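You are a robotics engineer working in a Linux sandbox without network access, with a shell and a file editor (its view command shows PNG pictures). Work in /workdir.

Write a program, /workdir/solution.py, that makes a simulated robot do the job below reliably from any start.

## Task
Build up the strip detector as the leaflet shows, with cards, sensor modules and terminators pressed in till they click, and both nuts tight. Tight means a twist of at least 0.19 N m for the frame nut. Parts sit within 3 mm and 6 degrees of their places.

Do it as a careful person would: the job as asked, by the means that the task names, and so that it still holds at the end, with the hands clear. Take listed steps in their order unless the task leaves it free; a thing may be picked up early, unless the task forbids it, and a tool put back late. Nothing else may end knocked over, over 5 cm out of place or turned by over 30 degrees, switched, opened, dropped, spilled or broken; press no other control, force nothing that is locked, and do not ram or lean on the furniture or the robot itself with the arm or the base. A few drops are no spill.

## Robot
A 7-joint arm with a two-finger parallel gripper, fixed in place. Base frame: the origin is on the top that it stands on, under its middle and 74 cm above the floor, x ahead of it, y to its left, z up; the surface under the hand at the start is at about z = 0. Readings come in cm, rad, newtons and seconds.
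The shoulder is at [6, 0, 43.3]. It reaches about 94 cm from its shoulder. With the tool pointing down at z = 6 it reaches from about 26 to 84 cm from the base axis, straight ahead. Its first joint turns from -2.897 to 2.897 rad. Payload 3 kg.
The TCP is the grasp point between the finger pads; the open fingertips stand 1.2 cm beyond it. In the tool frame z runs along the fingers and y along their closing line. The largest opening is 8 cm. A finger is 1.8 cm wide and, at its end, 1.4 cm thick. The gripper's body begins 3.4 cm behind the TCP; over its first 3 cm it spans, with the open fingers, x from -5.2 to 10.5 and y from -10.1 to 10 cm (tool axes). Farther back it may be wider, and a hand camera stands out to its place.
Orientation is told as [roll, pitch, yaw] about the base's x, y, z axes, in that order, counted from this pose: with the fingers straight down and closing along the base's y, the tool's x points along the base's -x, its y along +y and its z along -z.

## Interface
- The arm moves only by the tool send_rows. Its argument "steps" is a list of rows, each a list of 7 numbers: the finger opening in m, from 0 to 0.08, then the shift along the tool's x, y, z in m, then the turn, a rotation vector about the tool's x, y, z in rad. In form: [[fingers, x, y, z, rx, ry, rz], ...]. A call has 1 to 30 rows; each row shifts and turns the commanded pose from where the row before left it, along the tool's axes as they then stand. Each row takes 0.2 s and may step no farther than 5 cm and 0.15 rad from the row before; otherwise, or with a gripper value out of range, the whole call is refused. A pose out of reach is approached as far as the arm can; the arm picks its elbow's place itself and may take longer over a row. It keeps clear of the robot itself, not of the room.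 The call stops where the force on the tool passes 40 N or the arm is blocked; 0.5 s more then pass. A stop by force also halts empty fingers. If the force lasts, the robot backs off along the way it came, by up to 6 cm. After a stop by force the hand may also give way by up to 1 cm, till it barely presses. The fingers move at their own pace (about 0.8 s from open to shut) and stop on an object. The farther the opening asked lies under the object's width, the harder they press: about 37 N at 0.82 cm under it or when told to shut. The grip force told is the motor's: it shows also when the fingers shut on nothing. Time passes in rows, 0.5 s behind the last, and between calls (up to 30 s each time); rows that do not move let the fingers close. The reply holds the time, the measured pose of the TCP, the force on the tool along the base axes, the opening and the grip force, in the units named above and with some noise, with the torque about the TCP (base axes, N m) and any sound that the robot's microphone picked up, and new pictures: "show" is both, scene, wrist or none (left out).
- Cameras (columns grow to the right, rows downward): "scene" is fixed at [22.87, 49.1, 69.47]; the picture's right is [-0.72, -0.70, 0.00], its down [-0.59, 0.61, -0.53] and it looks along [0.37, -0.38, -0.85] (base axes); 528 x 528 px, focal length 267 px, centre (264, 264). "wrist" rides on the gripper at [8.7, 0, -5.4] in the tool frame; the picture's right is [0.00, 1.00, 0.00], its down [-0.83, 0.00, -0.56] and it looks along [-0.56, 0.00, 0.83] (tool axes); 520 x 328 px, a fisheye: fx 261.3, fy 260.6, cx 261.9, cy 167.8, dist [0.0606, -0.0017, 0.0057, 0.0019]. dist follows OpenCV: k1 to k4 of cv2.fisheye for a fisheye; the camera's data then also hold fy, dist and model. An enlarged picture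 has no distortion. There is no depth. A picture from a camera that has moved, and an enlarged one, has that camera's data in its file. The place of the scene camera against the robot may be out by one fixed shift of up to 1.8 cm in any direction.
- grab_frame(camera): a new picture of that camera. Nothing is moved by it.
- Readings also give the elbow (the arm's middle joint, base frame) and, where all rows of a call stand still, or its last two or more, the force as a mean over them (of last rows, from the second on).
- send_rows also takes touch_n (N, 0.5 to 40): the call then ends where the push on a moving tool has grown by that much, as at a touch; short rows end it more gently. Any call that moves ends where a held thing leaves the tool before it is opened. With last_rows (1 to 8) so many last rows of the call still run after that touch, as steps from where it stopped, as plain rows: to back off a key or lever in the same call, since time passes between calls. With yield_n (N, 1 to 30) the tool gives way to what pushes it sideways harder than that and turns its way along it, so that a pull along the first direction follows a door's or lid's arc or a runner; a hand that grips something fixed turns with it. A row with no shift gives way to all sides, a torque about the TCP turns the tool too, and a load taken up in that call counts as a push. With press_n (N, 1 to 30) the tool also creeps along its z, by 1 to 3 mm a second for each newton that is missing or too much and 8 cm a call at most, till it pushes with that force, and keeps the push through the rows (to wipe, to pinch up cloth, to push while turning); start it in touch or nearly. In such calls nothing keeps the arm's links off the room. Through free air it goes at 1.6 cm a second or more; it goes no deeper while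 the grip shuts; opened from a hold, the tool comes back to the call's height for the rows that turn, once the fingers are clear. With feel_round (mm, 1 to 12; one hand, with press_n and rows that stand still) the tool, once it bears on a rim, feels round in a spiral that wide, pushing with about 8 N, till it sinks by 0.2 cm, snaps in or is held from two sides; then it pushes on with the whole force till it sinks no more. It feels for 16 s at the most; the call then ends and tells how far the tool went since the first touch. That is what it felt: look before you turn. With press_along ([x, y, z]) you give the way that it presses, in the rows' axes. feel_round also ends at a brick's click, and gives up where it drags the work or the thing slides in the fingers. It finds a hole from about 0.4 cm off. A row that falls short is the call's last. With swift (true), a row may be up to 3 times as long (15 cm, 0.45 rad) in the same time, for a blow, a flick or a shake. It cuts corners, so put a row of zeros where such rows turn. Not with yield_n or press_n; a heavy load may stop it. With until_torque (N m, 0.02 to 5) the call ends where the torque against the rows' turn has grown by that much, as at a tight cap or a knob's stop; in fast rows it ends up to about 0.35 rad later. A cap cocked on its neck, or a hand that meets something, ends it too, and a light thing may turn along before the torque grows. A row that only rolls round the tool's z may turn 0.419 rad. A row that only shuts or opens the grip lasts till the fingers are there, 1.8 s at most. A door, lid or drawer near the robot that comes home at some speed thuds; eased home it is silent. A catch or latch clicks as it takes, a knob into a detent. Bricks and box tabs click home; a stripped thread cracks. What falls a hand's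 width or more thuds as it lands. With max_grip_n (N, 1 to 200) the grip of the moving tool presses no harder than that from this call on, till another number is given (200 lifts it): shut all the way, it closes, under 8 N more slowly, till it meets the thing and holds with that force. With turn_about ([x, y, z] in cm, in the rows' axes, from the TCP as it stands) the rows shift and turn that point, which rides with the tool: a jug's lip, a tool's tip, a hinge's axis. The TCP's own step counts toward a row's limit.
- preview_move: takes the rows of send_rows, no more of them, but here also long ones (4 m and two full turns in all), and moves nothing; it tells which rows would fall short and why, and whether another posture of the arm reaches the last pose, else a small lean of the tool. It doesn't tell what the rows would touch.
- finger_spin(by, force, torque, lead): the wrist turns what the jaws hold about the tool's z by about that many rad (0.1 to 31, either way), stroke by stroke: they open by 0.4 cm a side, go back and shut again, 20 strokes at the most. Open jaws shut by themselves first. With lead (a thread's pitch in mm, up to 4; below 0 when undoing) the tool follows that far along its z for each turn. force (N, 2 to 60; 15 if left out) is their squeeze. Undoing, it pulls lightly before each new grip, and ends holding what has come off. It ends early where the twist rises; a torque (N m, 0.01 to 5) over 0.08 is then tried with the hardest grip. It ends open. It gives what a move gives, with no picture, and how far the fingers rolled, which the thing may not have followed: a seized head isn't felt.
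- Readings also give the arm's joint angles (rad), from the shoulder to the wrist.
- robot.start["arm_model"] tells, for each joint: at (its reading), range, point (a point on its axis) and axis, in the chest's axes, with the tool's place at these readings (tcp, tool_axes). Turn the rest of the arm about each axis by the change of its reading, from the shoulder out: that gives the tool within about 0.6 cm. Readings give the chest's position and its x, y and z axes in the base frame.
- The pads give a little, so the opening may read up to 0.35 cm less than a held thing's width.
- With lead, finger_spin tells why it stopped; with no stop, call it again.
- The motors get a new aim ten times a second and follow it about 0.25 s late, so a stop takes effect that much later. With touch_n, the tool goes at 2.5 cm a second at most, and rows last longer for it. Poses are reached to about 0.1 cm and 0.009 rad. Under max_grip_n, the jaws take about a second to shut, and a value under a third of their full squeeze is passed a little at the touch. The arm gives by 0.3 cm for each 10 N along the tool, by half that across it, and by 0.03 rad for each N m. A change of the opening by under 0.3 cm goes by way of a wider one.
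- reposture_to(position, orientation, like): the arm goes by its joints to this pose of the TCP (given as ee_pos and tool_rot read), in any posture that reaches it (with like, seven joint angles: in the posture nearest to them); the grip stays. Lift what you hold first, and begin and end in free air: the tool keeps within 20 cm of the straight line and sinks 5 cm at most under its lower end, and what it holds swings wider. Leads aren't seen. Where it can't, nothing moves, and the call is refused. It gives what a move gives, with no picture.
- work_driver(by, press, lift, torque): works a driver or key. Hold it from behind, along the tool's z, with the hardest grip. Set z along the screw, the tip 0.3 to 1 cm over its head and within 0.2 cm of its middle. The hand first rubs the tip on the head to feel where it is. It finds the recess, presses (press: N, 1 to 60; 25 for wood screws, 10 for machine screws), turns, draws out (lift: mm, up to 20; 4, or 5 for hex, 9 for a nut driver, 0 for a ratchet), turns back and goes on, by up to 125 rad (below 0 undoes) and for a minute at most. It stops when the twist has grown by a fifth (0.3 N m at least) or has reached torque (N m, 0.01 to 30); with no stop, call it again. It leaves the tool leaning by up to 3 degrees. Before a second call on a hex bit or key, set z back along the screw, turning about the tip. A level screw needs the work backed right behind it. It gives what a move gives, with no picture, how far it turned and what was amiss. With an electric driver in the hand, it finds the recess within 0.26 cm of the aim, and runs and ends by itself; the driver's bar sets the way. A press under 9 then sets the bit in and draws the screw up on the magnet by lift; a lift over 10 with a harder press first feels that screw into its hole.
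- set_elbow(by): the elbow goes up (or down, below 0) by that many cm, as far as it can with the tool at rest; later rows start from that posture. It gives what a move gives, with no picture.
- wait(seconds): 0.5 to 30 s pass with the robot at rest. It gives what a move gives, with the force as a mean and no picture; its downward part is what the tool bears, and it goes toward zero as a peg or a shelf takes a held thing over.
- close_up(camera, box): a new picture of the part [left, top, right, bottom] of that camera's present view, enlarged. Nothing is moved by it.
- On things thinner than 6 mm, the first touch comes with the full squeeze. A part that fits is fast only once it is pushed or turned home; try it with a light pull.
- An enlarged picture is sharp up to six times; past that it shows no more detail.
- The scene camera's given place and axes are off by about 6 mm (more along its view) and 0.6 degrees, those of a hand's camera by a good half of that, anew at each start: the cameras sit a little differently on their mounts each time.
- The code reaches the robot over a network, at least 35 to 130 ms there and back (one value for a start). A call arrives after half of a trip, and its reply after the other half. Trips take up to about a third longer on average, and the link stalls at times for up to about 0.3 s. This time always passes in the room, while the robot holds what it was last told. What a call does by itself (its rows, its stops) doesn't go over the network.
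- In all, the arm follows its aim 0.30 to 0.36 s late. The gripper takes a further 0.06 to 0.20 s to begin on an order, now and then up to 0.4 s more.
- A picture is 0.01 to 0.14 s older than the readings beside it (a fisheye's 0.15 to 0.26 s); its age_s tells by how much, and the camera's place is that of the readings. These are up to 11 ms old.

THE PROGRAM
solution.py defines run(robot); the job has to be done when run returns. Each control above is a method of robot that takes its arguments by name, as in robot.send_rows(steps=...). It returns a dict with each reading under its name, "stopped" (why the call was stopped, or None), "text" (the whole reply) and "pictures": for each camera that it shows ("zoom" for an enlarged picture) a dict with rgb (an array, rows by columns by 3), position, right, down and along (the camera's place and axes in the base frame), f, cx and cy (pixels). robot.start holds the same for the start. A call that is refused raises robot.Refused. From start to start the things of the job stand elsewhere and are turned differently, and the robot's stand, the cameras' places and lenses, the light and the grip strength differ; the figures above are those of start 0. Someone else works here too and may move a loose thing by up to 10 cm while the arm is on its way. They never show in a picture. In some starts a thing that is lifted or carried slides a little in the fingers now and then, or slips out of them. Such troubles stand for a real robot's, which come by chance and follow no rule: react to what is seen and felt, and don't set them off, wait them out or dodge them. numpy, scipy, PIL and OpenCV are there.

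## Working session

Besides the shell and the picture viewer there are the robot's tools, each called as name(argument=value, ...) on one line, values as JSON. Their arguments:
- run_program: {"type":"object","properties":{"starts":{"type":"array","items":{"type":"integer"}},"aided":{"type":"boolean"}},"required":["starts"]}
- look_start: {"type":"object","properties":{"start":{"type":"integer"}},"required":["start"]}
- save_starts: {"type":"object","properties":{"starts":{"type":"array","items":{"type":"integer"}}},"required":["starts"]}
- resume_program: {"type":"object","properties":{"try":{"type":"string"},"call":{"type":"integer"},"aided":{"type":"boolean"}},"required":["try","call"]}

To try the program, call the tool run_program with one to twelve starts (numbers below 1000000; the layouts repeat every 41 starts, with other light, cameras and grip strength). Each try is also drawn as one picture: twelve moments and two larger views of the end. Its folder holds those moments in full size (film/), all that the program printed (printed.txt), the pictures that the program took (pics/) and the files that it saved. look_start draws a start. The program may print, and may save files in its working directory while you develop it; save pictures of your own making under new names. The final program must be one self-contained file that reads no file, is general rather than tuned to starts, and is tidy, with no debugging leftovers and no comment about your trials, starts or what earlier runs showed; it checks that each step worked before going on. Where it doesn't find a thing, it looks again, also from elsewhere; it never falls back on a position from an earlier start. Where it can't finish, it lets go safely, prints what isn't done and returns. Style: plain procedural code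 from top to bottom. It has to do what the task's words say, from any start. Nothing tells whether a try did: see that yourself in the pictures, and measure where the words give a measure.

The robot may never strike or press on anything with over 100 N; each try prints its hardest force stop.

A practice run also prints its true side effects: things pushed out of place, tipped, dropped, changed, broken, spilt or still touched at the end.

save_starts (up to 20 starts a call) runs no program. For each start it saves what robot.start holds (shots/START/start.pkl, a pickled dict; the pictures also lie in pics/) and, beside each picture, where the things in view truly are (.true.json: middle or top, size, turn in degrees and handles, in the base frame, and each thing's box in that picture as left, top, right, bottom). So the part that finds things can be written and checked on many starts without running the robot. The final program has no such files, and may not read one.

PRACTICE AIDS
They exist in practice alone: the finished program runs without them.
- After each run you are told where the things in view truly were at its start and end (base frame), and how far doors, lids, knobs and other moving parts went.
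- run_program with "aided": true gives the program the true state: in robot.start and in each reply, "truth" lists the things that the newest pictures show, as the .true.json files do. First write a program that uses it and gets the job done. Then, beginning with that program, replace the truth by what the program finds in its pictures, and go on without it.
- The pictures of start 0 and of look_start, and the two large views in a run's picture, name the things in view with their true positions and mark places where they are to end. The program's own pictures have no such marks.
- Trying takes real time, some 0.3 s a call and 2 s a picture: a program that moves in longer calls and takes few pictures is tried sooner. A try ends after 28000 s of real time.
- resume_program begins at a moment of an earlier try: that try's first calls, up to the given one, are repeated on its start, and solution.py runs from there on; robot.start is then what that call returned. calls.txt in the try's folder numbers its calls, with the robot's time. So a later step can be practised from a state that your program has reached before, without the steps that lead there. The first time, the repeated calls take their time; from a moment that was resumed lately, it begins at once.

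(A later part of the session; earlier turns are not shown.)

```bash
cd /workdir; cat src/a_head.py src/b_models.py src/c_vision.py
```

```text
"""Builds up the strip detector. Lengths are in cm and angles in degrees unless noted."""
import itertools
from contextlib import suppress

import cv2
import numpy as np
from scipy.ndimage import gaussian_filter, gaussian_filter1d, map_coordinates, maximum_filter, maximum_filter1d
from scipy.spatial.transform import Rotation

S = {}  # the robot, its last reply, and what has been seen and done so far


class Failed(Exception):
    """A step that could not be done."""


class Missed(Failed):
    """A step that is worth another try, beginning with a new look for the part."""


# ---------------------------------------------------------------- frames and shapes

def frame(position=(0, 0, 0), angles=(0, 0, 0)):
    """A pose as a 4 x 4 matrix, from a position and roll, pitch, yaw."""
    pose = np.eye(4)
    pose[:3, :3] = Rotation.from_euler('xyz', angles, degrees=True).as_matrix()
    pose[:3, 3] = position
    return pose


def angles_of(pose):
    return Rotation.from_matrix(pose[:3, :3]).as_euler('xyz', degrees=True)


def yaw_of(pose):
    return angles_of(pose)[2]


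def tilt_of(pose):
    """How far a pose's z axis leans toward x, counted all the way round."""
    return np.degrees(np.arctan2(pose[0, 2], pose[2, 2]))


def bearing(direction):
    return np.degrees(np.arctan2(direction[1], direction[0]))


def facing(angle, toward):
    """An angle or its opposite, whichever is nearer to a direction."""
    return angle + 180 * round((toward - angle) / 180)


def place(pose, points):
    return np.asarray(points, float) @ pose[:3, :3].T + pose[:3, 3]


def nudged(pose, change):
    return pose @ frame(change[:3], change[3:])


def raised(pose, z):
    return frame((*pose[:2, 3], z), angles_of(pose))


def block(u, v, length, width, low, high, corner=0.0):
    """The corners of a box; with equal sides and the largest corner radius, of a cylinder."""
    points = []
    for quarter, (a, b) in enumerate([(1, 1), (-1, 1), (-1, -1), (1, -1)]):
        for t in (quarter + np.linspace(0, 1, 7 if 2 * corner == width else 3 if corner else 1)) * np.pi / 2:
            points += [(u + a * (length / 2 - corner) + corner * np.cos(t),
                        v + b * (width / 2 - corner) + corner * np.sin(t), z) for z in {low, high}]
    return np.array(points)


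def drum(u, v, diameter, low, high):
    return block(u, v, diameter, diameter, low, high, diameter / 2)


def gap(pose, corners, other_pose, other_corners):
    """How far another solid keeps from the box round a solid at least; below 0 where it may reach into it."""
    other = place(np.linalg.inv(pose) @ other_pose, other_corners)
    return np.maximum(other.min(0) - corners.max(0), corners.min(0) - other.max(0)).max()


# ---------------------------------------------------------------- the things
# A thing's own frame has u along its length, v across it and z up from its foot. The hand's frame
# has its origin at the TCP, u pointing away from the camera, v along the closing line and z up.

BOARD = 1.2  # height of the boards that the parts wait on
SEATED = 0.17  # N m, the twist that tells a nut on the frame from one that still runs free
TWISTS = (0.3, 0.3, 0.27, 0.25, 0.25, 0.22, 0.22, 0.2, 0.2)  # N m, to ask of one turn after another: a weak grip slips early
NUT_DOWN = 7.8  # height of a tight nut's foot
LONG_BIAS = 0.06  # how much nearer to the camera a long part in the hand looks than it is
SLOTS = [1.6, 0.0, -1.6]
STUDS = [(-8.42, 0), (8.42, 0)]
PLUGS = [(-7.2, -6), (-2.8, -6), (1.6, -6)]
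WELL = (6.6, -6)
POCKETS = [(2.1 * k - 5.25, 0) for k in range(6)]
HEXAGON = np.array([(0.75 * np.sin(t), 0.75 * np.cos(t), z) for t in np.arange(6) * np.pi / 3 for z in (2.2, 2.5)])
ROLLING = [0], range(0, 181, 18), range(0, 360, 20)  # rolls, pitches and yaws
LEANING = range(-75, 76, 15), range(-18, 19, 6), range(0, 180, 6)
HANDLE = np.r_[block(0, 0, 2.98, 0.78, 3.1, 4.3), block(0, 0, 2.8, 0.6, 3.0, 4.4)]

# outlines: convex shapes and the colour inside them    solids: what can hide its own outlines
# patch: colour, height, lengths and widths of its look from above    rest: where its foot lies on its board
# grip: height of the TCP, opening to come with    hold: its widths along u and v, and the height they are at
# way: height of its foot where it meets its place, where it has entered, and where the fingers let go
# forces (N): to feel for its place, to put it in
# blots: the colours that give it away however it lies, and their size in pixels    attitudes: how it may lie
HOUSING = {
    'outlines': [*[(block(u, v, 0.8, 0.8, 5.43, 5.43), 'any') for u in (-6.7, 6.7) for v in SLOTS],
                 (block(0, 0, 12.3, 5.0, 5.4, 5.4), 'any'), (block(0, 0, 20, 6.6, 5.4, 5.4, 0.3), 'any'),
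                 (block(0, -5.65, 20, 4.7, 2.2, 2.2, 0.3), 'any'), (drum(*WELL, 1.68, 2.15, 2.15), 'dark'),
                 *[(HEXAGON + [u, v, 0], 'any') for u, v in PLUGS]],
    'solids': [*[block(0, v, 20, 0.8, 0, 5.4) for v in (-2.9, 2.9)], block(0, -5.65, 20, 4.7, 0, 2.15), block(0, 3.9, 20, 1.2, 0, 4.8),
               *[block(u, 0, 3.85, 6.6, 0, 5.4) for u in (-8.075, 8.075)],
               *[drum(*at, 0.6, 5.4, 8.9) for at in STUDS], *[drum(*at, 0.8, 2.5, 3.6) for at in PLUGS]],
    'patch': ('green', 3.5, (18.5, 26), (9, 17)), 'patch at': -1.75}
COVERED_HOUSING = {**HOUSING, 'patch': ('green', 2.2, (17, 25), (3.5, 9.5)), 'patch at': -5.25}

PARTS = {
    **{colour + ' card': {
        'outlines': [(block(0, 0, 12.2, 0.2, 0.65, 3.0), colour), (HANDLE, colour)],
        'solids': [block(0, 0, 12.2, 0.2, 0.65, 3.0), HANDLE],
        'patch': (colour, 2.6, (10.5, 15), (0.5, 5.5)), 'rest': 0.3, 'grip': (4.6, 2.4), 'hold': (2.95, 0.72, 4.1),
        'way': (4.75, 4.25, 2.25), 'forces': (5, 8), 'blots': ([colour], 7),
        'attitudes': (range(0, 180, 15), range(-60, 61, 10), range(0, 360, 10))} for colour in ('red', 'blue', 'green')},
    'cold plate': {
        'outlines': [(block(0, 0, 19.4, 5.8, 0.8, 0.8, 0.3), 'any'),
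                     *[(drum(*at, 0.8, 0.8, 0.8), 'any') for at in STUDS],
                     *[(block(*at, 1.0, 2.6, 0.8, 0.8), 'any') for at in POCKETS]],
        'solids': [block(0, 0, 19.4, 5.8, 0, 0.8)],
        'patch': ('light', 0.8, (17.5, 22), (5, 7.5)), 'rest': 1.9, 'grip': (1.08, 7.2), 'hold': (19.4, 5.78, 0.48),
        'way': (8.9, 5.85, 5.52), 'forces': (14, 6), 'blots': (['light', 'dark'], 3), 'attitudes': LEANING},
    'sensor module': {
        'outlines': [(block(0, 0, 1.85, 3.0, 1.64, 1.64), 'blue'), (block(0, 0, 1.96, 3.97, 0.51, 1.6), 'any'),
                     *[(block(0, v, 1.7, 0.25, 1.62, 1.62), 'amber') for v in (-1.75, 1.75)],
                     (block(0, 0, 0.85, 2.4, 0.03, 0.5), 'dark')],
        'solids': [block(0, 0, 1.96, 3.97, 0.51, 1.6)],
        'patch': ('blue', 1.6, (2.4, 3.7), (1.3, 2.4)), 'rest': 0.75, 'grip': (1.85, 5.2), 'hold': (1.92, 3.9, 1.15),
        'way': (6.22, 6.0, 5.75), 'forces': (10, 16), 'blots': (['dark', 'light', 'blue'], 2.5),
        'attitudes': (range(-60, 91, 30), range(0, 360, 20), range(0, 180, 15))},
    'window frame': {
        'outlines': [(block(0, 0, 19.4, 5.8, 0, 1.6, 0.3), 'amber'), (block(0, 0, 13.2, 4.4, 1.6, 1.6), 'any'),
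                     *[(drum(*at, 0.7, 1.6, 1.6), 'any') for at in STUDS]],
        'solids': [block(0, 0, 19.4, 5.8, 0, 1.6)],
        'patch': ('amber', 1.0, (17.5, 23), (5, 8.5)), 'rest': 1.2, 'grip': (1.5, 7.2), 'hold': (19.4, 5.76, 0.9),
        'way': (8.9, 6.55, 6.2), 'forces': (14, 8), 'blots': (['amber'], 10), 'attitudes': LEANING},
    'nut': {
        'outlines': [(drum(0, 0, 2.43, 0.65, 1.62), 'red'), (drum(0, 0, 0.66, 1.61, 1.61), 'any'),
                     (drum(0, 0, 1.4, 0, 0), 'any'), (drum(0, 0, 0.66, 0, 0), 'any')],
        'solids': [drum(0, 0, 1.7, 0, 1.6)],
        'patch': ('red', 1.2, (2.1, 4), (2.0, 3.3)), 'rest': 1.2, 'grip': (1.7, 3.8), 'hold': (2.4, 2.4, 1.2),
        'way': (8.9, 8.5, 8.25), 'forces': (7, 5), 'blots': (['red'], 4), 'attitudes': ROLLING},
    'drying capsule': {
        'outlines': [(drum(0, 0, 1.59, 3.25, 4.0), 'any'), (drum(0, 0, 1.6, 0.15, 3.25), 'amber')],
        'solids': [drum(0, 0, 1.3, 3.25, 4.0)],
        'patch': ('light', 3.8, (1.3, 2.8), (1.2, 2.2)), 'rest': 0.3, 'grip': (3.8, 3.2), 'hold': (1.48, 1.48, 2.4),
        'way': (2.2, 1.8, 0.6), 'forces': (5, 6), 'blots': (['amber', 'light'], 3), 'attitudes': ROLLING},
    'terminator': {
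        'outlines': [(np.r_[drum(0, 0, 1.31, 1.27, 2.59), drum(0, 0, 0.95, 2.7, 2.7)], 'yellow'),
                     (drum(0, 0, 1.5, 0.04, 1.18), 'any')],
        'solids': [drum(0, 0, 1.2, 1.2, 2.45)],
        'patch': ('yellow', 2.0, (1.0, 3.3), (0.9, 2.0)), 'rest': 1.2, 'grip': (2.5, 3.0), 'hold': (1.2, 1.2, 1.9),
        'way': (3.6, 3.15, 2.55), 'forces': (8, 12), 'blots': (['yellow'], 2.5), 'attitudes': ROLLING}}
ROUND = ('nut', 'drying capsule', 'terminator')
LONG = ('cold plate', 'window frame')
LATCHING = ('sensor module', 'terminator')
HAND_BODY = [block(0, 0, 6.4, 20.2, 3.4, 12), block(-2.65, 0, 15.7, 9, 4.5, 12)]


def finger_shapes(opening):
    return [shape for side in (-1, 1) for shape in (
        block(0, side * (opening / 2 + 0.72), 2.0, 1.56, -1.15, 1.0),
        block(0, side * (opening / 2 + 1.3), 2.2, 2.7, 0.6, 2.2),
        block(0, side * (opening / 2 + 2.2), 2.6, 4.4, 2.0, 4.0))]


def finger_model(opening):
    """The light and the dark stripe on the side of each fingertip that faces the camera."""
    return {'solids': [], 'outlines': [(block(-0.9, side * (opening / 2 + out), 0, width, -0.88, 0.65), shade)
                                       for side in (-1, 1) for out, width, shade in ((1.15, 0.48, 'light'), (0.46, 0.9, 'dark'))]}


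def corners_of(model):
    return np.vstack([corners for corners, _ in model['outlines']])


def middle_of(model):
    return (corners_of(model).min(0) + corners_of(model).max(0)) / 2


def length_of(model):
    return np.ptp(corners_of(model), axis=0).max()


def shapes_of(model):
    return [corners for corners, _ in model['outlines']] + model['solids']


def lowest(model, pose):
    return place(pose, np.vstack(shapes_of(model)))[:, 2].min()


def bulk(name, pose):
    """A part as solids that hide what lies behind it."""
    return [(pose, corners) for corners, _ in PARTS[name]['outlines'][:2]] + [(pose, PARTS[name]['solids'][0])]


# ---------------------------------------------------------------- measuring in pictures

SPAN = 20  # cells of a shrunk picture over which outlines are shifted


def camera_of(pic):
    """The camera's pose for a picture, corrected for how the camera sits on its mount."""
    pose = np.eye(4)
    left, _, right = np.linalg.svd(np.array([pic['right'], pic['down'], pic['along']]).T)
    pose[:3, :3], pose[:3, 3] = left @ right, pic['position']
    return nudged(pose, S['mount'])


def project(pic, points, camera=None):
    """Pixels (array indices) of points of the base frame."""
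    c = place(np.linalg.inv(camera_of(pic) if camera is None else camera), points)
    if 'dist' in pic:
        radius = np.hypot(c[..., 0], c[..., 1]) + 1e-9
        angle = np.arctan2(radius, c[..., 2])
        scale = angle * np.polyval([*pic['dist'][::-1], 1], angle ** 2) / radius
    else:
        scale = 1 / np.maximum(c[..., 2], 0.5)
    return c[..., :2] * scale[..., None] * [pic['f'], pic.get('fy', pic['f'])] + [pic['cx'] - 0.5, pic['cy'] - 0.5]


def tint(rgb, name):
    """How much each pixel has of a colour, about 0 for grey and 1 for the parts of that colour."""
    r, g, b = np.moveaxis(rgb.astype(np.float32), -1, 0)
    if name in ('light', 'dark'):
        return np.log(r + g + b + 30) * (1 if name == 'light' else -1)
    excess = {'red': lambda: 2.5 * (r - np.maximum(g, b) - np.maximum(g - b, 0)),
              'green': lambda: 4.0 * (g - np.maximum(r, b)),
              'blue': lambda: 4.0 * (b - np.maximum(r, g)),
              'yellow': lambda: 3.0 * (g - b - np.abs(r - g)),
              'amber': lambda: 2.5 * (r - b)}[name]()
    return excess / (r + g + b + 30)


def hidden(points, eye, solids):
    """Which points are covered, seen from the eye, by the boxes round the solids (pose, corners)."""
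    covered = np.zeros(len(points), bool)
    for pose, corners in solids:
        back = np.linalg.inv(pose)
        start = place(back, eye)
        ray = place(back, points) - start + 1e-9
        a, b = (corners.min(0) - start) / ray, (corners.max(0) - start) / ray
        enter, leave = np.minimum(a, b).max(1), np.maximum(a, b).min(1)
        covered |= (enter < leave) & (leave > 0) & (enter < 1 - 0.15 / np.linalg.norm(ray, axis=1))
    return covered


def contour(pic, model, pose, solids):
    """Points on a model's visible outlines, with their pixels, outward normals and colours. Faces seen edge-on don't count."""
    eye = camera_of(pic)[:3, 3]
    edge_on = abs((eye - pose[:3, 3]) @ pose[:3, 2]) < 0.25 * np.linalg.norm(eye - pose[:3, 3])
    solids = [*pic['fingers'], *solids, *[(pose, corners) for corners in model['solids']]]
    points, normals, colours = [], [], []
    for corners, colour in model['outlines']:
        pixels = project(pic, place(pose, corners))
        hull = cv2.convexHull(pixels.astype(np.float32), returnPoints=False)[:, 0]
        sides = pixels[np.roll(hull, -1)] - pixels[hull]
        lengths = np.linalg.norm(sides, axis=1) + 1e-9
        ends = np.cumsum(np.sqrt(lengths))
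        count = 0 if edge_on and not np.ptp(corners[:, 2]) else int(np.clip(1.8 * np.sqrt(lengths.sum()), 12, 100))
        along = np.linspace(0, ends[-1], 2 * count + 1)[1::2]
        k = np.searchsorted(ends, along)
        share = ((ends[k] - along) / np.sqrt(lengths[k]))[:, None]
        points.append(share * corners[hull[k]] + (1 - share) * corners[np.roll(hull, -1)[k]])
        normals.append(sides[k][:, ::-1] * [1, -1] / lengths[k, None])
        colours += [colour] * count
    points, normals, colours = np.vstack(points), np.vstack(normals), np.array(colours)
    pixels = project(pic, place(pose, points))
    keep = np.all((pixels > 4) & (pixels < np.array(pic['rgb'].shape[1::-1]) - 5), axis=1)
    keep &= ~hidden(place(pose, points), eye, solids)
    return points[keep], pixels[keep], normals[keep], colours[keep]


def edge_strength(pic, pixels, normals, colours, span):
    """For each point, how sharply the picture changes at each pixel along its normal."""
    steps, across = np.arange(-span, span + 1), np.arange(-2, 3)
    tangents = normals[:, ::-1] * [1, -1]
    at = (pixels[:, None, None] + steps[:, None, None] * normals[:, None, None]
          + across[:, None] * tangents[:, None, None]).reshape(len(pixels), -1, 2).astype(np.float32)
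    rgb = cv2.remap(pic['rgb'].astype(np.float32), at, None, cv2.INTER_LINEAR, borderMode=cv2.BORDER_REPLICATE)
    rgb = rgb.reshape(len(pixels), len(steps), len(across), 3).mean(2)
    slope = gaussian_filter1d(rgb, 1.0, axis=1, order=1, mode='nearest')
    level = gaussian_filter1d(rgb.mean(2), 2.0, axis=1, mode='nearest') + 15
    strength = np.linalg.norm(slope, axis=2) / level
    for colour in set(colours) - {'any'}:
        rows = colours == colour
        if colour in ('light', 'dark'):
            strength[rows] *= slope[rows].sum(2) * (-1 if colour == 'light' else 1) > 0
        else:
            strength[rows] = np.maximum(0, -gaussian_filter1d(tint(rgb[rows], colour), 1.0, axis=1, order=1))
    return strength


def leverage(pic, points, normals, pose, of_mount=False):
    """How many pixels each point moves along its normal for a unit change of the pose (or mount)."""
    camera, world = camera_of(pic), place(pose, points)
    moved = [project(pic, world, nudged(camera, d)) if of_mount else project(pic, place(nudged(pose, d), points), camera)
             for d in np.eye(6) * 0.01]
    return ((np.array(moved) - project(pic, world, camera)) * normals).sum(2).T / 0.01


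def pixel_size(pic, points):
    return np.linalg.norm(points - pic['position'], axis=1) / pic['f']


def search(pic, model, pose, reach, solids):
    """The pose within reach (u, v, z, roll, pitch, yaw) whose outlines lie best on edges."""
    points, pixels, normals, colours = contour(pic, model, pose, solids)
    if len(points) < 10:
        return pose
    lever = leverage(pic, points, normals, pose)
    sweep = np.percentile(np.abs(lever), 90, axis=0) * reach
    counts = np.clip(np.ceil(sweep / 2), 0, 12).astype(int)
    grid = np.stack(np.meshgrid(*[np.linspace(-r, r, 2 * n + 1) for r, n in zip(reach, counts)]), -1).reshape(-1, 6)
    span = int(min((np.abs(lever) @ reach).max(), 200)) + 4
    strength = edge_strength(pic, pixels, normals, colours, span)
    slack = max(1.0, 0.5 * (sweep / np.maximum(counts, 1)).max())
    score = maximum_filter1d(strength / (strength + 0.05), 2 * int(slack) + 1, axis=1)
    score = gaussian_filter1d(score, slack, axis=1)
    score -= score.mean(1, keepdims=True)
    offsets = np.clip(np.rint(grid @ lever.T).astype(int) + span, 0, 2 * span)
    total = score[np.arange(len(points)), offsets].mean(1)
    total -= 0.01 * ((grid / np.maximum(reach, 1e-6)) ** 2).sum(1)
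    return nudged(pose, grid[total.argmax()])


def match(pic, model, pose, solids, window):
    """Outline points, their normals, and the pixel offsets to the edges near them (nan for none)."""
    points, pixels, normals, colours = contour(pic, model, pose, solids)
    if not len(points):
        return points, normals, np.zeros(0)
    width = np.maximum(1.5, window / pixel_size(pic, place(pose, points)))[:, None]
    span = int(2 * width.max()) + 4
    strength = edge_strength(pic, pixels, normals, colours, span)
    before, here, after = strength[:, :-2], strength[:, 1:-1], strength[:, 2:]
    steps = np.arange(1 - span, span)
    merit = np.sqrt(here) * np.exp(-0.5 * (steps / width) ** 2)
    merit *= (here >= before) & (here > after) & (here > 0.018) & (np.abs(steps) <= 2 * width)
    at = np.arange(len(points)), merit.argmax(1)
    offsets = steps[at[1]] + 0.5 * (after[at] - before[at]) / np.maximum(2 * here[at] - before[at] - after[at], 1e-9)
    return points, normals, np.where(merit[at] > 0, offsets, np.nan)


def solve(lever, offsets, spread, drift, noise):
    """Robust least squares for a change that undoes the offsets, given the spread of each unknown."""
    change = np.zeros(len(spread))
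    for _ in range(6):
        weight = min(1, 25 / max(len(offsets), 1)) / (noise ** 2 + (offsets - lever @ change) ** 2)
        prior = 1 / np.maximum(spread, 1e-5) ** 2
        change = np.linalg.solve((lever.T * weight) @ lever + np.diag(prior), (lever.T * weight) @ offsets - prior * drift)
    return change


def refine(pics, model, pose, solids, expected, spread, windows=(0.1, 0.06, 0.04, 0.04)):
    """Draws a model onto the edges near it. Gives its pose and the share of its outlines that were seen there."""
    for window in windows:
        rows = []
        for pic in pics:
            points, normals, offsets = match(pic, model, pose, solids, window)
            size = pixel_size(pic, place(pose, points))
            rows.append(np.c_[leverage(pic, points, normals, pose), offsets, np.full(len(size), 0.001 * pic['f'])] * size[:, None])
        lever, offsets, noise = np.split(np.vstack(rows), [6, 7], axis=1)
        offsets, noise = offsets[:, 0], np.maximum(noise[:, 0], max(0.02, window / 5))
        found, drift = np.isfinite(offsets), np.linalg.inv(expected) @ pose
        if found.sum() < 10:
            return expected, 0.0
        pose = nudged(pose, solve(lever[found], offsets[found], spread, np.r_[drift[:3, 3], angles_of(drift)], noise[found]))
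    return pose, np.mean(np.abs(offsets) < 4 * noise)


def fit(pic, model, pose, reach, solids=(), spread=None):
    """Fits a model to a picture, within reach of a pose. Gives the pose found and how well it fits."""
    reach = np.array(reach, float)
    spread = reach if spread is None else np.array(spread, float)
    return refine([pic], model, search(pic, model, pose, reach, solids), solids, pose, spread)


def edge_maps(pic, colours, scale):
    """For each colour and each of 12 outward directions, how near the places of a shrunk picture are to an edge."""
    rgb = cv2.resize(pic['rgb'], None, fx=2 * scale, fy=2 * scale, interpolation=cv2.INTER_AREA)
    maps = {}
    for colour in colours:
        layers = np.log(rgb + np.float32(15)) if colour == 'any' else tint(rgb, colour)[..., None]
        slope = gaussian_filter(layers, (1, 1, 0), (0, 1, 0)) + 1j * gaussian_filter(layers, (1, 1, 0), (1, 0, 0))
        for k in range(12):
            turned = -slope * np.exp(-1j * k * np.pi / 6)
            strength = ((np.abs(turned.real) if colour == 'any' else turned.real) - np.abs(turned.imag)).max(2).clip(0)
            near = gaussian_filter(maximum_filter(strength / (strength + 0.04), 3), 1.2)
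            maps[colour, k] = np.pad((near - gaussian_filter(near, 10))[::2, ::2].astype(np.float32), SPAN)
    return maps


def find_any_way_up(pics, model, point, reach, solids):
    """The pose of a part that lies any way up near a point, from pictures of several sides, and how well it fits."""
    middle, cell, above = middle_of(model), 0.14 + 0.025 * length_of(model), point + [0, 0, 60]
    steps = np.arange(-reach, reach + cell, cell)
    grid = point + np.stack(np.meshgrid(steps, steps, steps), -1).reshape(-1, 3)
    free = ~hidden(grid, above, solids) & (grid[:, 2] > 0)
    views = []
    for pic in pics:
        scale = pixel_size(pic, point[None])[0] / cell
        shifts = np.rint((project(pic, grid) - project(pic, point)) * scale).astype(int).clip(-SPAN, SPAN) + SPAN
        views.append((pic, scale, edge_maps(pic, {colour for _, colour in model['outlines']}, scale), shifts @ [1, 2 * SPAN + 1]))
    guesses = []
    for angles in itertools.product(*model['attitudes']):
        pose, total = frame(point, angles) @ frame(-middle), np.zeros(len(grid))
        for pic, scale, maps, shifts in views:
            _, pixels, normals, colours = contour(pic, model, pose, ())
            ways = np.rint(np.arctan2(normals[:, 1], normals[:, 0]) * 6 / np.pi).astype(int) % 12
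            score = sum((maps[colour, way][y:y + 2 * SPAN + 1, x:x + 2 * SPAN + 1]
                         for (x, y), colour, way in zip((pixels * scale).astype(int), colours, ways)), np.zeros((2 * SPAN + 1,) * 2))
            total += free * score.ravel()[shifts] / (len(pixels) + 15)
        guesses.append((total.max(), frame(grid[total.argmax()] - point) @ pose))
    tried, fits = [], []
    for _, pose in sorted(guesses, key=lambda guess: -guess[0]):
        if len(tried) < 20 and all(up @ pose[:3, 2] < 0.97 for up in tried):
            tried.append(pose[:3, 2])
            pose, quality = refine(pics, model, pose, solids, pose, np.array([1, 1, 1, 20, 20, 20]),
                                   (cell, cell, 0.7 * cell, 0.15, 0.1, 0.06, 0.04, 0.04))
            shown = sum(len(contour(pic, model, pose, solids)[0]) for pic in pics)
            quality *= shown > 30 and lowest(model, pose) > -0.5 and not hidden(place(pose, [middle]), above, solids)[0]
            fits.append(((quality - 0.6) * (shown + 1), pose, quality))
    return max(fits, key=lambda found: found[0])[1:]


def calibrate(views, housing):
    """Finds how the camera sits, from views (picture, model, fitted pose) of the fingers and the housing."""
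    edges = []
    for pic, model, pose in views:
        points, normals, offsets = match(pic, model, pose, (), 0.04)
        found = np.isfinite(offsets)
        pixels = project(pic, place(pose, points)) + offsets[:, None] * normals
        edges.append((pic, model is HOUSING, points[found], normals[found], pixels[found]))
    for noise in (0.1, 0.02, 0.02, 0.02):
        levers, offsets = [], []
        for pic, of_housing, points, normals, pixels in edges:
            pose = housing if of_housing else pic['hand']
            size = pixel_size(pic, place(pose, points)) * (1 if of_housing else 2)
            levers.append(size[:, None] * np.c_[leverage(pic, points, normals, pose) * of_housing,
                                                leverage(pic, points, normals, pose, of_mount=True)])
            offsets.append(size * ((pixels - project(pic, place(pose, points))) * normals).sum(1))
        change = solve(np.vstack(levers), np.concatenate(offsets), np.array([5, 5, 0, 0, 0, 20, 2, 2, 2, 0.5, 0.5, 0.5]),
                       np.r_[np.zeros(6), S['mount']], noise)
        housing, S['mount'] = nudged(housing, change[:6]), S['mount'] + change[6:]
    return housing


def patches(pic, patch, foot):
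    """Where a picture shows patches of a thing's colour and size: x, y, angle of the long side, clearness."""
    colour, height, lengths, widths = patch
    cell, corner = 0.2, np.array([8.0, -35.0])
    grid = np.stack(np.meshgrid(np.arange(450), np.arange(520)), -1) * cell + corner
    pixels = project(pic, np.dstack([grid, np.full(grid.shape[:2], foot + height)])).astype(np.float32)
    level = cv2.GaussianBlur(tint(cv2.remap(pic['rgb'], pixels, None, cv2.INTER_LINEAR), colour), (0, 0), 0.7)
    groups = []
    for limit in np.arange(5.0, 6.7, 0.05) if colour == 'light' else np.linspace(-0.2, 1.0, 33) ** 3 + np.linspace(-0.06, 0.3, 33):
        for border in cv2.findContours((level > limit).astype(np.uint8), cv2.RETR_LIST, cv2.CHAIN_APPROX_NONE)[0]:
            if len(border) * cell < 1.2 * lengths[0]:
                continue
            centre, (a, b), angle = cv2.minAreaRect(border)
            length, width = (max(a, b) + 1) * cell, (min(a, b) + 1) * cell
            filled = cv2.contourArea(border, oriented=True) < -0.2 * a * b
            if filled and lengths[0] < length < lengths[1] and widths[0] < width < widths[1]:
                spot = np.r_[np.array(centre) * cell + corner, angle + 90 * (b > a)]
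                near = [group for group in groups if np.hypot(*(group[0] - spot)[:2]) < 0.5 + 0.05 * length]
                if near:
                    near[0].append(spot)
                else:
                    groups.append([spot])
    return [np.r_[group[len(group) // 2], len(group)] for group in groups if len(group) > 1]


def blots(pics, colour, size):
    """Points over the table at which the pictures agree on a blot of a colour, each with its clearness."""
    grid = np.stack(np.meshgrid(np.arange(15, 90, 0.4), np.arange(-25, 60, 0.4), np.arange(0.5, 9.5, 0.7)), -1)
    total, count = 0, 0
    for pic in pics:
        level = tint(pic['rgb'], colour)
        level = gaussian_filter(level, size) - gaussian_filter(level, 2 * size)
        level = map_coordinates(np.log(level.clip(0.02)), project(pic, grid).T[::-1], order=1, cval=np.nan).T
        total, count = total + np.nan_to_num(level), count + np.isfinite(level)
    clearness = np.exp((total + np.log(0.05)) / (count + 1))
    peaks = (clearness == maximum_filter(clearness, (7, 7, 9))) & (clearness > 0.055)
    return np.c_[grid[peaks], clearness[peaks]]
```

```bash
cd /workdir; cat src/d_motion.py src/e_look.py
```

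```text
# ---------------------------------------------------------------- moving

TOOL = np.diag([-1.0, 1.0, -1.0, 1.0])  # the tool's axes in the hand's frame
HIGH = 40.0  # height of the TCP at which the hand clears the leaflet


def hand():
    return frame(S['reply']['ee_pos'], np.degrees(S['reply']['tool_rot']))


def reading():
    """The hand's x, y, z, roll, pitch and yaw, with the yaw counted as far as the wrist is wound."""
    now = np.r_[S['reply']['ee_pos'], np.degrees(S['reply']['tool_rot'])]
    wound = np.degrees(np.dot(S['reply']['joint angles'], [1, 0, 1, 0, -1, 0, -1]))
    now[5] += 360 * round((wound - now[5]) / 360)
    return now


def take_reply(reply):
    """Keeps a reply and its sounds. A latch snaps as it takes and pops as it lets go."""
    sounds = reply['text'].partition('heard:')[2].partition('\n')[0]
    S.update(reply=reply, heard=S['heard'] + sounds, popped=S['popped'] or 'pop' in sounds)


def clicked():
    return 'snap' in S['heard'] or 'click' in S['heard']


def drive(goal, step=4.0, turn=8.0, hold=0, sway=0.0, **options):
    """Moves in a straight line to x, y, z, roll, pitch, yaw. Tells whether nothing stopped the hand.

    Rows count from the commanded pose, so that is kept track of; slow, free moves correct it."""
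    way = goal - S['aim']
    count = int(np.ceil(max(np.linalg.norm(way[:3]) / step, np.linalg.norm(way[3:]) / turn, 0.5)))
    path = np.linspace(S['aim'], goal, count + 1)
    path[:-1] += sway * np.sin(np.arange(count)[:, None] * [0.7, 0.5, 0, 0, 0, 0.37]) * [1, 1, 0, 0, 0, 3]
    tools = [frame(at[:3], at[3:]) @ TOOL for at in path]
    changes = [np.linalg.inv(a) @ b for a, b in zip(tools, tools[1:])] + [np.eye(4)] * hold
    rows = np.array([[S['fingers'] / 100, *c[:3, 3] / 100, *Rotation.from_matrix(c[:3, :3]).as_rotvec()] for c in changes])
    for first in range(0, len(rows), 30):
        take_reply(S['robot'].send_rows(steps=rows[first:first + 30].round(8).tolist(), **options))
        if S['reply']['stopped']:
            break
    stopped, error = S['reply']['stopped'] or '', reading() - goal
    if stopped and 'touch_n' in options and not sway:
        S['aim'] = goal + way * np.clip(error[:3] @ way[:3] / (way[:3] @ way[:3] + 1e-9), -1, 0)
    elif stopped or 'out of reach' in S['reply']['text'] or np.any(np.abs(error) > [1, 1, 1, 2, 2, 2]):
        S['aim'] = reading()
    else:
        S['aim'] = goal + error * (0.35 if step <= 1 and not options else 0)
    if S['held'] and S['reply']['opening'] < S['width'] - 0.45:
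        name, S['held'] = S['held'], None
        raise Missed(f'the {name} slipped out of the fingers')
    if 'left the tool' in stopped:
        return drive(goal, step, turn, hold, sway, **options)
    return not stopped


def move(pose, **options):
    goal = np.r_[pose[:3, 3], angles_of(pose)]
    goal[5] += 360 * round((S['aim'][5] - goal[5]) / 360)
    return drive(goal, **options)


def lift_to(z, **options):
    """Moves straight up or down."""
    return drive(np.r_[S['aim'][:2], z, S['aim'][3:]], **options)


def clear_height(point):
    """The height of the TCP at which a held part clears the work. Near its base the arm cannot go as high."""
    return np.interp(np.hypot(*point[:2]), [31, 40], [12, 15])


def easy_attitude(point):
    """The hand's pose at a point, facing outward and leaning as suits the arm's reach there."""
    return frame(point, (0, np.interp(np.hypot(*point[:2]), [26, 36, 76, 87], [20, 0, 0, -15]), bearing(point)))


def rise():
    if S['aim'][2] < clear_height(S['aim']) - 0.5 and not lift_to(clear_height(S['aim'])):
        raise Failed('the hand was blocked on its way up')


def straighten_arm():
    """Goes up into free air, and there takes the posture with the elbow up and the wrist untwisted."""
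    rise()
    outward = np.arctan2(S['aim'][1], S['aim'][0])
    position, yaw = [50 * np.cos(outward), 50 * np.sin(outward), 32], np.radians(S['aim'][5])
    drive(np.r_[position, 0, 0, S['aim'][5]])
    take_reply(S['robot'].reposture_to(position=position, orientation=[0, 0, yaw], like=[outward, 0, 0, 2.5, 0, 0.7, outward - yaw]))
    S['aim'] = reading()


def travel(pose):
    """Goes to a pose by way of a height that clears the work, and comes to rest there."""
    goal = np.r_[pose[:2, 3], max(pose[2, 3], clear_height(pose[:, 3])), angles_of(pose)]
    goal[5] = (goal[5] + 90) % 360 - 90
    low = pose[2, 3] < goal[2]
    for prepare in (rise, straighten_arm):
        prepare()
        if drive(goal, hold=0 if low else 2) and low:
            move(pose, step=2.0, hold=2)
        if np.linalg.norm(hand()[:3, 3] - pose[:3, 3]) < 1.5:
            return
    raise Failed('the arm could not get to a place')


def set_fingers(opening):
    S['fingers'] = opening
    drive(S['aim'])


# ---------------------------------------------------------------- looking

STATIONS = [frame((x, y, HIGH), (0, 15, yaw)) for x, y, yaw in [
    (55, 31, 120), (40, 9, 110), (62, 38, 135), (50, 0, 90), (45, 35, 45), (66, 14, 90)]]
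GROUND = [(np.eye(4), block(50, 20, 300, 300, -1, BOARD))]


def picture(points=None, margin=1.0):
    """A picture from the wrist camera; with points, one enlarged to show them with a margin."""
    if points is None:
        pic = S['robot'].grab_frame(camera='wrist')['pictures']['wrist']
    else:
        camera = nudged(hand() @ S['eye'], S['mount'])
        pixels, size = project(S['lens'], points, camera), np.array(S['lens']['rgb'].shape[1::-1])
        low, high = np.clip([pixels.min(0), pixels.max(0)], 0, size)
        extra = margin * S['lens']['f'] / np.linalg.norm(points.mean(0) - camera[:3, 3])
        half = int(np.clip((high - low).max() / 2 + extra, 43, size[1] / 2))
        middle = np.clip((low + high) / 2, half, size - half).astype(int)
        pic = S['robot'].close_up(camera='wrist', box=np.r_[middle - half, middle + half].tolist())['pictures']['zoom']
    return {**pic, 'hand': hand(), 'fingers': [(hand(), shape) for shape in finger_shapes(S['reply']['opening'])]}


def in_the_way(housing, but=None):
    """The held part and the parts built into the housing, as solids."""
    poses = [(name, housing @ pose) for name, pose in S['built'] if pose is not but]
    if S['held']:
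        poses.append((S['held'], hand() @ S['grip']))
    return [solid for name, pose in poses for solid in bulk(name, pose)]


def known_things():
    """The housing and all parts whose places are known, as solids."""
    loose = [solid for name in PARTS for pose in S['seen'][name] for solid in bulk(name, pose)]
    return [(S['housing'], corners) for corners in HOUSING['solids']] + in_the_way(S['housing']) + loose


def housing_model():
    """The housing as it looks now. Under the cold plate only its ledge shows green, and the plate's outline counts too."""
    plate = dict(S['built']).get('cold plate')
    if plate is None:
        return HOUSING
    return {**COVERED_HOUSING, 'outlines': [*HOUSING['outlines'], (place(plate, PARTS['cold plate']['outlines'][0][0]), 'any')]}


def viewpoint(point, yaw, lean, distance, forward):
    """The hand's pose that has a point at a distance from the camera, some degrees toward the fingers."""
    ray = distance * np.array([np.sin(np.radians(forward)), 0, -np.cos(np.radians(forward))])
    return frame(point, (0, lean, yaw)) @ frame(-S['eye'][:3, 3] - ray)


def confirm_housing(spot):
    """The housing's pose, if a closer look shows it at a spot, either way round."""
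    model = housing_model()
    seeds = [frame((*spot[:2], 0), (0, 0, spot[2] + turn)) @ frame((0, -model['patch at'], 0)) for turn in (0, 180)]
    pic = picture(np.vstack([place(seed, corners_of(model)) for seed in seeds]), 3)
    fits = []
    for seed in seeds:
        rough, _ = fit(pic, model, seed, [2.5, 2.5, 0, 0, 0, 7], in_the_way(seed))
        fits.append(fit(pic, model, rough, [0.4, 0.4, 0, 0, 0, 1], in_the_way(rough), [1, 1, 1, 1, 1, 2]))
    pose, quality = max(fits, key=lambda found: found[1])
    return frame((*pose[:2, 3], 0), (0, 0, yaw_of(pose))) if quality > 0.6 else None


def confirm_part(name, spot):
    """A loose part's pose, if a closer look shows it at a spot."""
    part = PARTS[name]
    yaw = bearing(spot[:2] - (hand() @ S['eye'])[:2, 3]) if name in ROUND else spot[2] + 90 * (name == 'sensor module')
    seed = frame((*spot[:2], part['rest']), (0, 0, yaw))
    if any(built == name and np.hypot(*(S['housing'] @ pose - seed)[:2, 3]) < 4 for built, pose in S['built']):
        return None
    turn = 0 if name in ROUND else 6
    pic = picture(place(seed, corners_of(part)), 2)
    pose, quality = fit(pic, part, seed, [1, 1, 0, 0, 0, turn], GROUND, [1, 1, 0.05, 3 * ('card' in name), 0, turn])
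    return pose if quality > 0.6 else None


def survey(wanted):
    """Looks over the table from one place after another till the wanted things (name: number) are found.

    A thing counts when two places show its colour at the same spot, which the leaflet's pictures
    don't, and when its outlines fit there."""
    earlier = {name: [] for name in wanted}
    S['seen'].update({name: [] for name in wanted})
    for station in STATIONS:
        missing = [name for name in wanted if len(S['seen'][name]) < wanted[name]]
        if not missing:
            return
        travel(station)
        pic = picture()
        for name in missing:
            model, seen = PARTS.get(name, housing_model()), S['seen'][name]
            spots = patches(pic, model['patch'], model.get('rest', 0))
            near = 1.2 + 0.06 * model['patch'][2][0]
            support = [max([other[3] + spot[3] for other in earlier[name] if np.hypot(*(other - spot)[:2]) < near],
                           default=0) for spot in spots]
            for k in np.argsort(support)[::-1][:wanted[name] + 3]:
                new = all(np.hypot(*(pose[:2, 3] - spots[k][:2])) > 1.5 for pose in seen)
                if support[k] and new and len(seen) < wanted[name]:
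                    pose = confirm_part(name, spots[k]) if name in PARTS else confirm_housing(spots[k])
                    seen += [] if pose is None else [pose]
            earlier[name] += spots


def find_housing():
    survey({'housing': 1})
    if not S['seen']['housing']:
        raise Failed('the housing was not found')
    S['housing'] = S['seen']['housing'][0]


def locate(name, point):
    """Looks from three sides for a part that lies any way up near a point. Gives its pose and how well it fits."""
    reach, pics = 1.5 + 0.35 * length_of(PARTS[name]), []
    rise()
    S['fingers'] = 8.0
    for turn in (-30, 40, 110):
        with suppress(Failed):
            travel(easy_attitude(point) @ viewpoint((0, 0, 0), turn, 0, 26, 28))
        pics.append(picture(point[None], reach + length_of(PARTS[name]) / 2))
    return find_any_way_up(pics, PARTS[name], point, reach, known_things())


def find_stray(name):
    """The pose of a part that has fallen or been moved.

    Its last place, the place where the hand missed it and blots of its colours tell where to look."""
    pics, missed_at = [], S['aim'][:2]
    rise()
    S['fingers'] = 8.0
    for station in STATIONS:
        travel(station)
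        pics.append(picture())
    colours, size = PARTS[name]['blots']
    spots = np.vstack([blots(pics, colour, size) for colour in colours])
    covers = [(pose, np.array([corners.min(0) - 0.5, corners.max(0) + 0.5])) for pose, corners in known_things()]
    u, v, _ = place(np.linalg.inv(S['housing']), spots[:, :3]).T
    spots = spots[(v < 9 + 0.18 * np.abs(u)) & (np.hypot(*spots.T[:2]) > 22) & ~hidden(spots[:, :3], place(S['housing'], (0, 0, 200)), covers)]
    last = S['last place'].get(name)
    if last is not None:
        spots[:, 3] /= 1 + np.linalg.norm(spots[:, :3] - last, axis=1) / 30
        spots = np.vstack([spots, [*last, 0.1], [*missed_at, 3, 0.005 * length_of(PARTS[name])]])
    points, tried, best = list(spots[np.argsort(spots[:, 3]), :3]), [], (None, 0.7)
    while points and best[1] < 0.83 and len(tried) < 8:
        point = points.pop()
        if all(np.linalg.norm(point - other) > 2 for other in tried):
            tried.append(point)
            pose, quality = locate(name, point)
            best = max(best, (pose, quality), key=lambda found: found[1])
            if name in LONG and quality > 0.45:
                points.append(place(pose, middle_of(PARTS[name])))
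    if best[0] is None:
        survey({name: S['needed'][name]})
        raise Missed(f'the {name} was not found')
    return best[0]


def view_of_fingers():
    """Finds roughly how the camera sits from a view of the fingertips, and gives that view."""
    set_fingers(4.0)
    for station in STATIONS:
        travel(station)
        model = finger_model(S['reply']['opening'])
        pic = {**picture(place(hand(), corners_of(model))), 'fingers': []}
        pose, quality = fit(pic, model, hand(), [1.2, 1.2, 1.2, 0, 0, 0], spread=[2, 2, 2, 0.5, 0.5, 0.5])
        if quality > 0.55:
            calibrate([(pic, model, pose)], np.eye(4))
            return pic, model, fit(pic, model, hand(), [0] * 6, spread=[2, 2, 2, 0.5, 0.5, 0.5])[0]
    raise Failed('the fingers could not be made out in the pictures')


def views_of_housing():
    """Views of the empty housing from four sides, all with the housing in one place."""
    for _ in range(3):
        views = []
        for turn, lean, distance, forward in [(90, 20, 22, 20), (150, 0, 19, 22), (80, -10, 17, 34), (-10, 0, 17, 22)]:
            travel(viewpoint(place(S['housing'], (0, 0, 5.4)), yaw_of(S['housing']) + turn, lean, distance, forward))
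            pic = picture(place(S['housing'], corners_of(HOUSING)))
            pose, quality = fit(pic, HOUSING, S['housing'], [0.7, 0.7, 0, 0, 0, 1.5], spread=[1, 1, 1, 1, 1, 2])
            if quality < 0.7:
                break
            views.append((pic, HOUSING, pose))
        else:
            return views
        find_housing()
    raise Failed('the housing could not be measured')


def slots_by_colour(views):
    """Which slot is marked with each card's colour."""
    slots = {}
    for colour in ('red', 'blue', 'green'):
        levels = [[tint(cv2.getRectSubPix(pic['rgb'], (5, 5), tuple(project(pic, place(pose, (u, v, 5.43))))), colour).mean()
                   for v in SLOTS] for pic, _, pose in views for u in (-6.7, 6.7)]
        slots[colour] = SLOTS[np.median(levels, axis=0).argmax()]
    if len(set(slots.values())) < 3:
        raise Failed('the colour marks of the slots could not be read')
    return slots


def measure_housing(needed):
    """Measures anew where the housing stands, and the cold plate on it. Tells whether they were seen."""
    pic = picture(place(S['housing'], corners_of(HOUSING)))
    pose, quality = fit(pic, housing_model(), S['housing'], [0.7, 0.7, 0, 0, 0, 2.5], in_the_way(S['housing']), [1, 1, 0, 0, 0, 3])
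    if quality < needed:
        return False
    S['housing'] = pose
    if S['held'] == 'sensor module':
        plate = dict(S['built'])['cold plate']
        pose, quality = fit(pic, PARTS['cold plate'], pose @ plate, [0.2, 0.2, 0, 0, 0, 1], in_the_way(pose, plate), [1, 1, 0, 0, 0, 2])
        plate[:] = np.linalg.inv(S['housing']) @ pose
    return quality >= needed - 0.08


def measure_loose(name, pose, needed):
    """A loose part's pose from close by, whether it stands in its holder, on a board or on the table."""
    part, turn = PARTS[name], 0 if name in ROUND else 3
    pic = picture(place(pose, corners_of(part)))
    fits = []
    for foot in {part['rest'], BOARD, 0}:
        step = abs(foot - pose[2, 3])
        found, quality = fit(pic, part, raised(pose, foot), [0.8 + step / 2, 0.8 + step / 2, 0, 0, 0, turn], GROUND if foot else (),
                             [1, 1, 0.015, 3 * ('card' in name), 0, turn])
        fits.append((found, quality - 0.06 * (step > 0.3)))
    pose, quality = max(fits, key=lambda found: found[1])
    if quality < needed:
        raise Missed(f'the {name} was no longer in its place')
    return pose


def held_by_ends():
    return abs(S['grip'][1, 0]) > 0.7


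def measure_held():
    """Measures how the part sits in the fingers; it may have slid or tipped since it was gripped."""
    name = S['held']
    if name in ROUND or name == 'sensor module':
        reach, spread = np.array([[0.2, 0.1, 0.7, 0, 0, 0], [0.04, 0.3, 0.5, 0.3, 0.7, name not in ROUND]])
    else:
        reach, spread = np.array([[0.2, 0.1, 0.7, 0, 5, 0], [0.5, 0.3, 0.5, 0.5, 5, 1]])
    order = [1, 0, 2, 4, 3, 5] if held_by_ends() else range(6)
    seed = hand() @ S['first grip']
    pose, quality = fit(picture(place(seed, corners_of(PARTS[name]))), PARTS[name], seed, reach[order], (), spread[order])
    if quality > 0.5:
        S['grip'] = np.linalg.inv(hand()) @ pose
```

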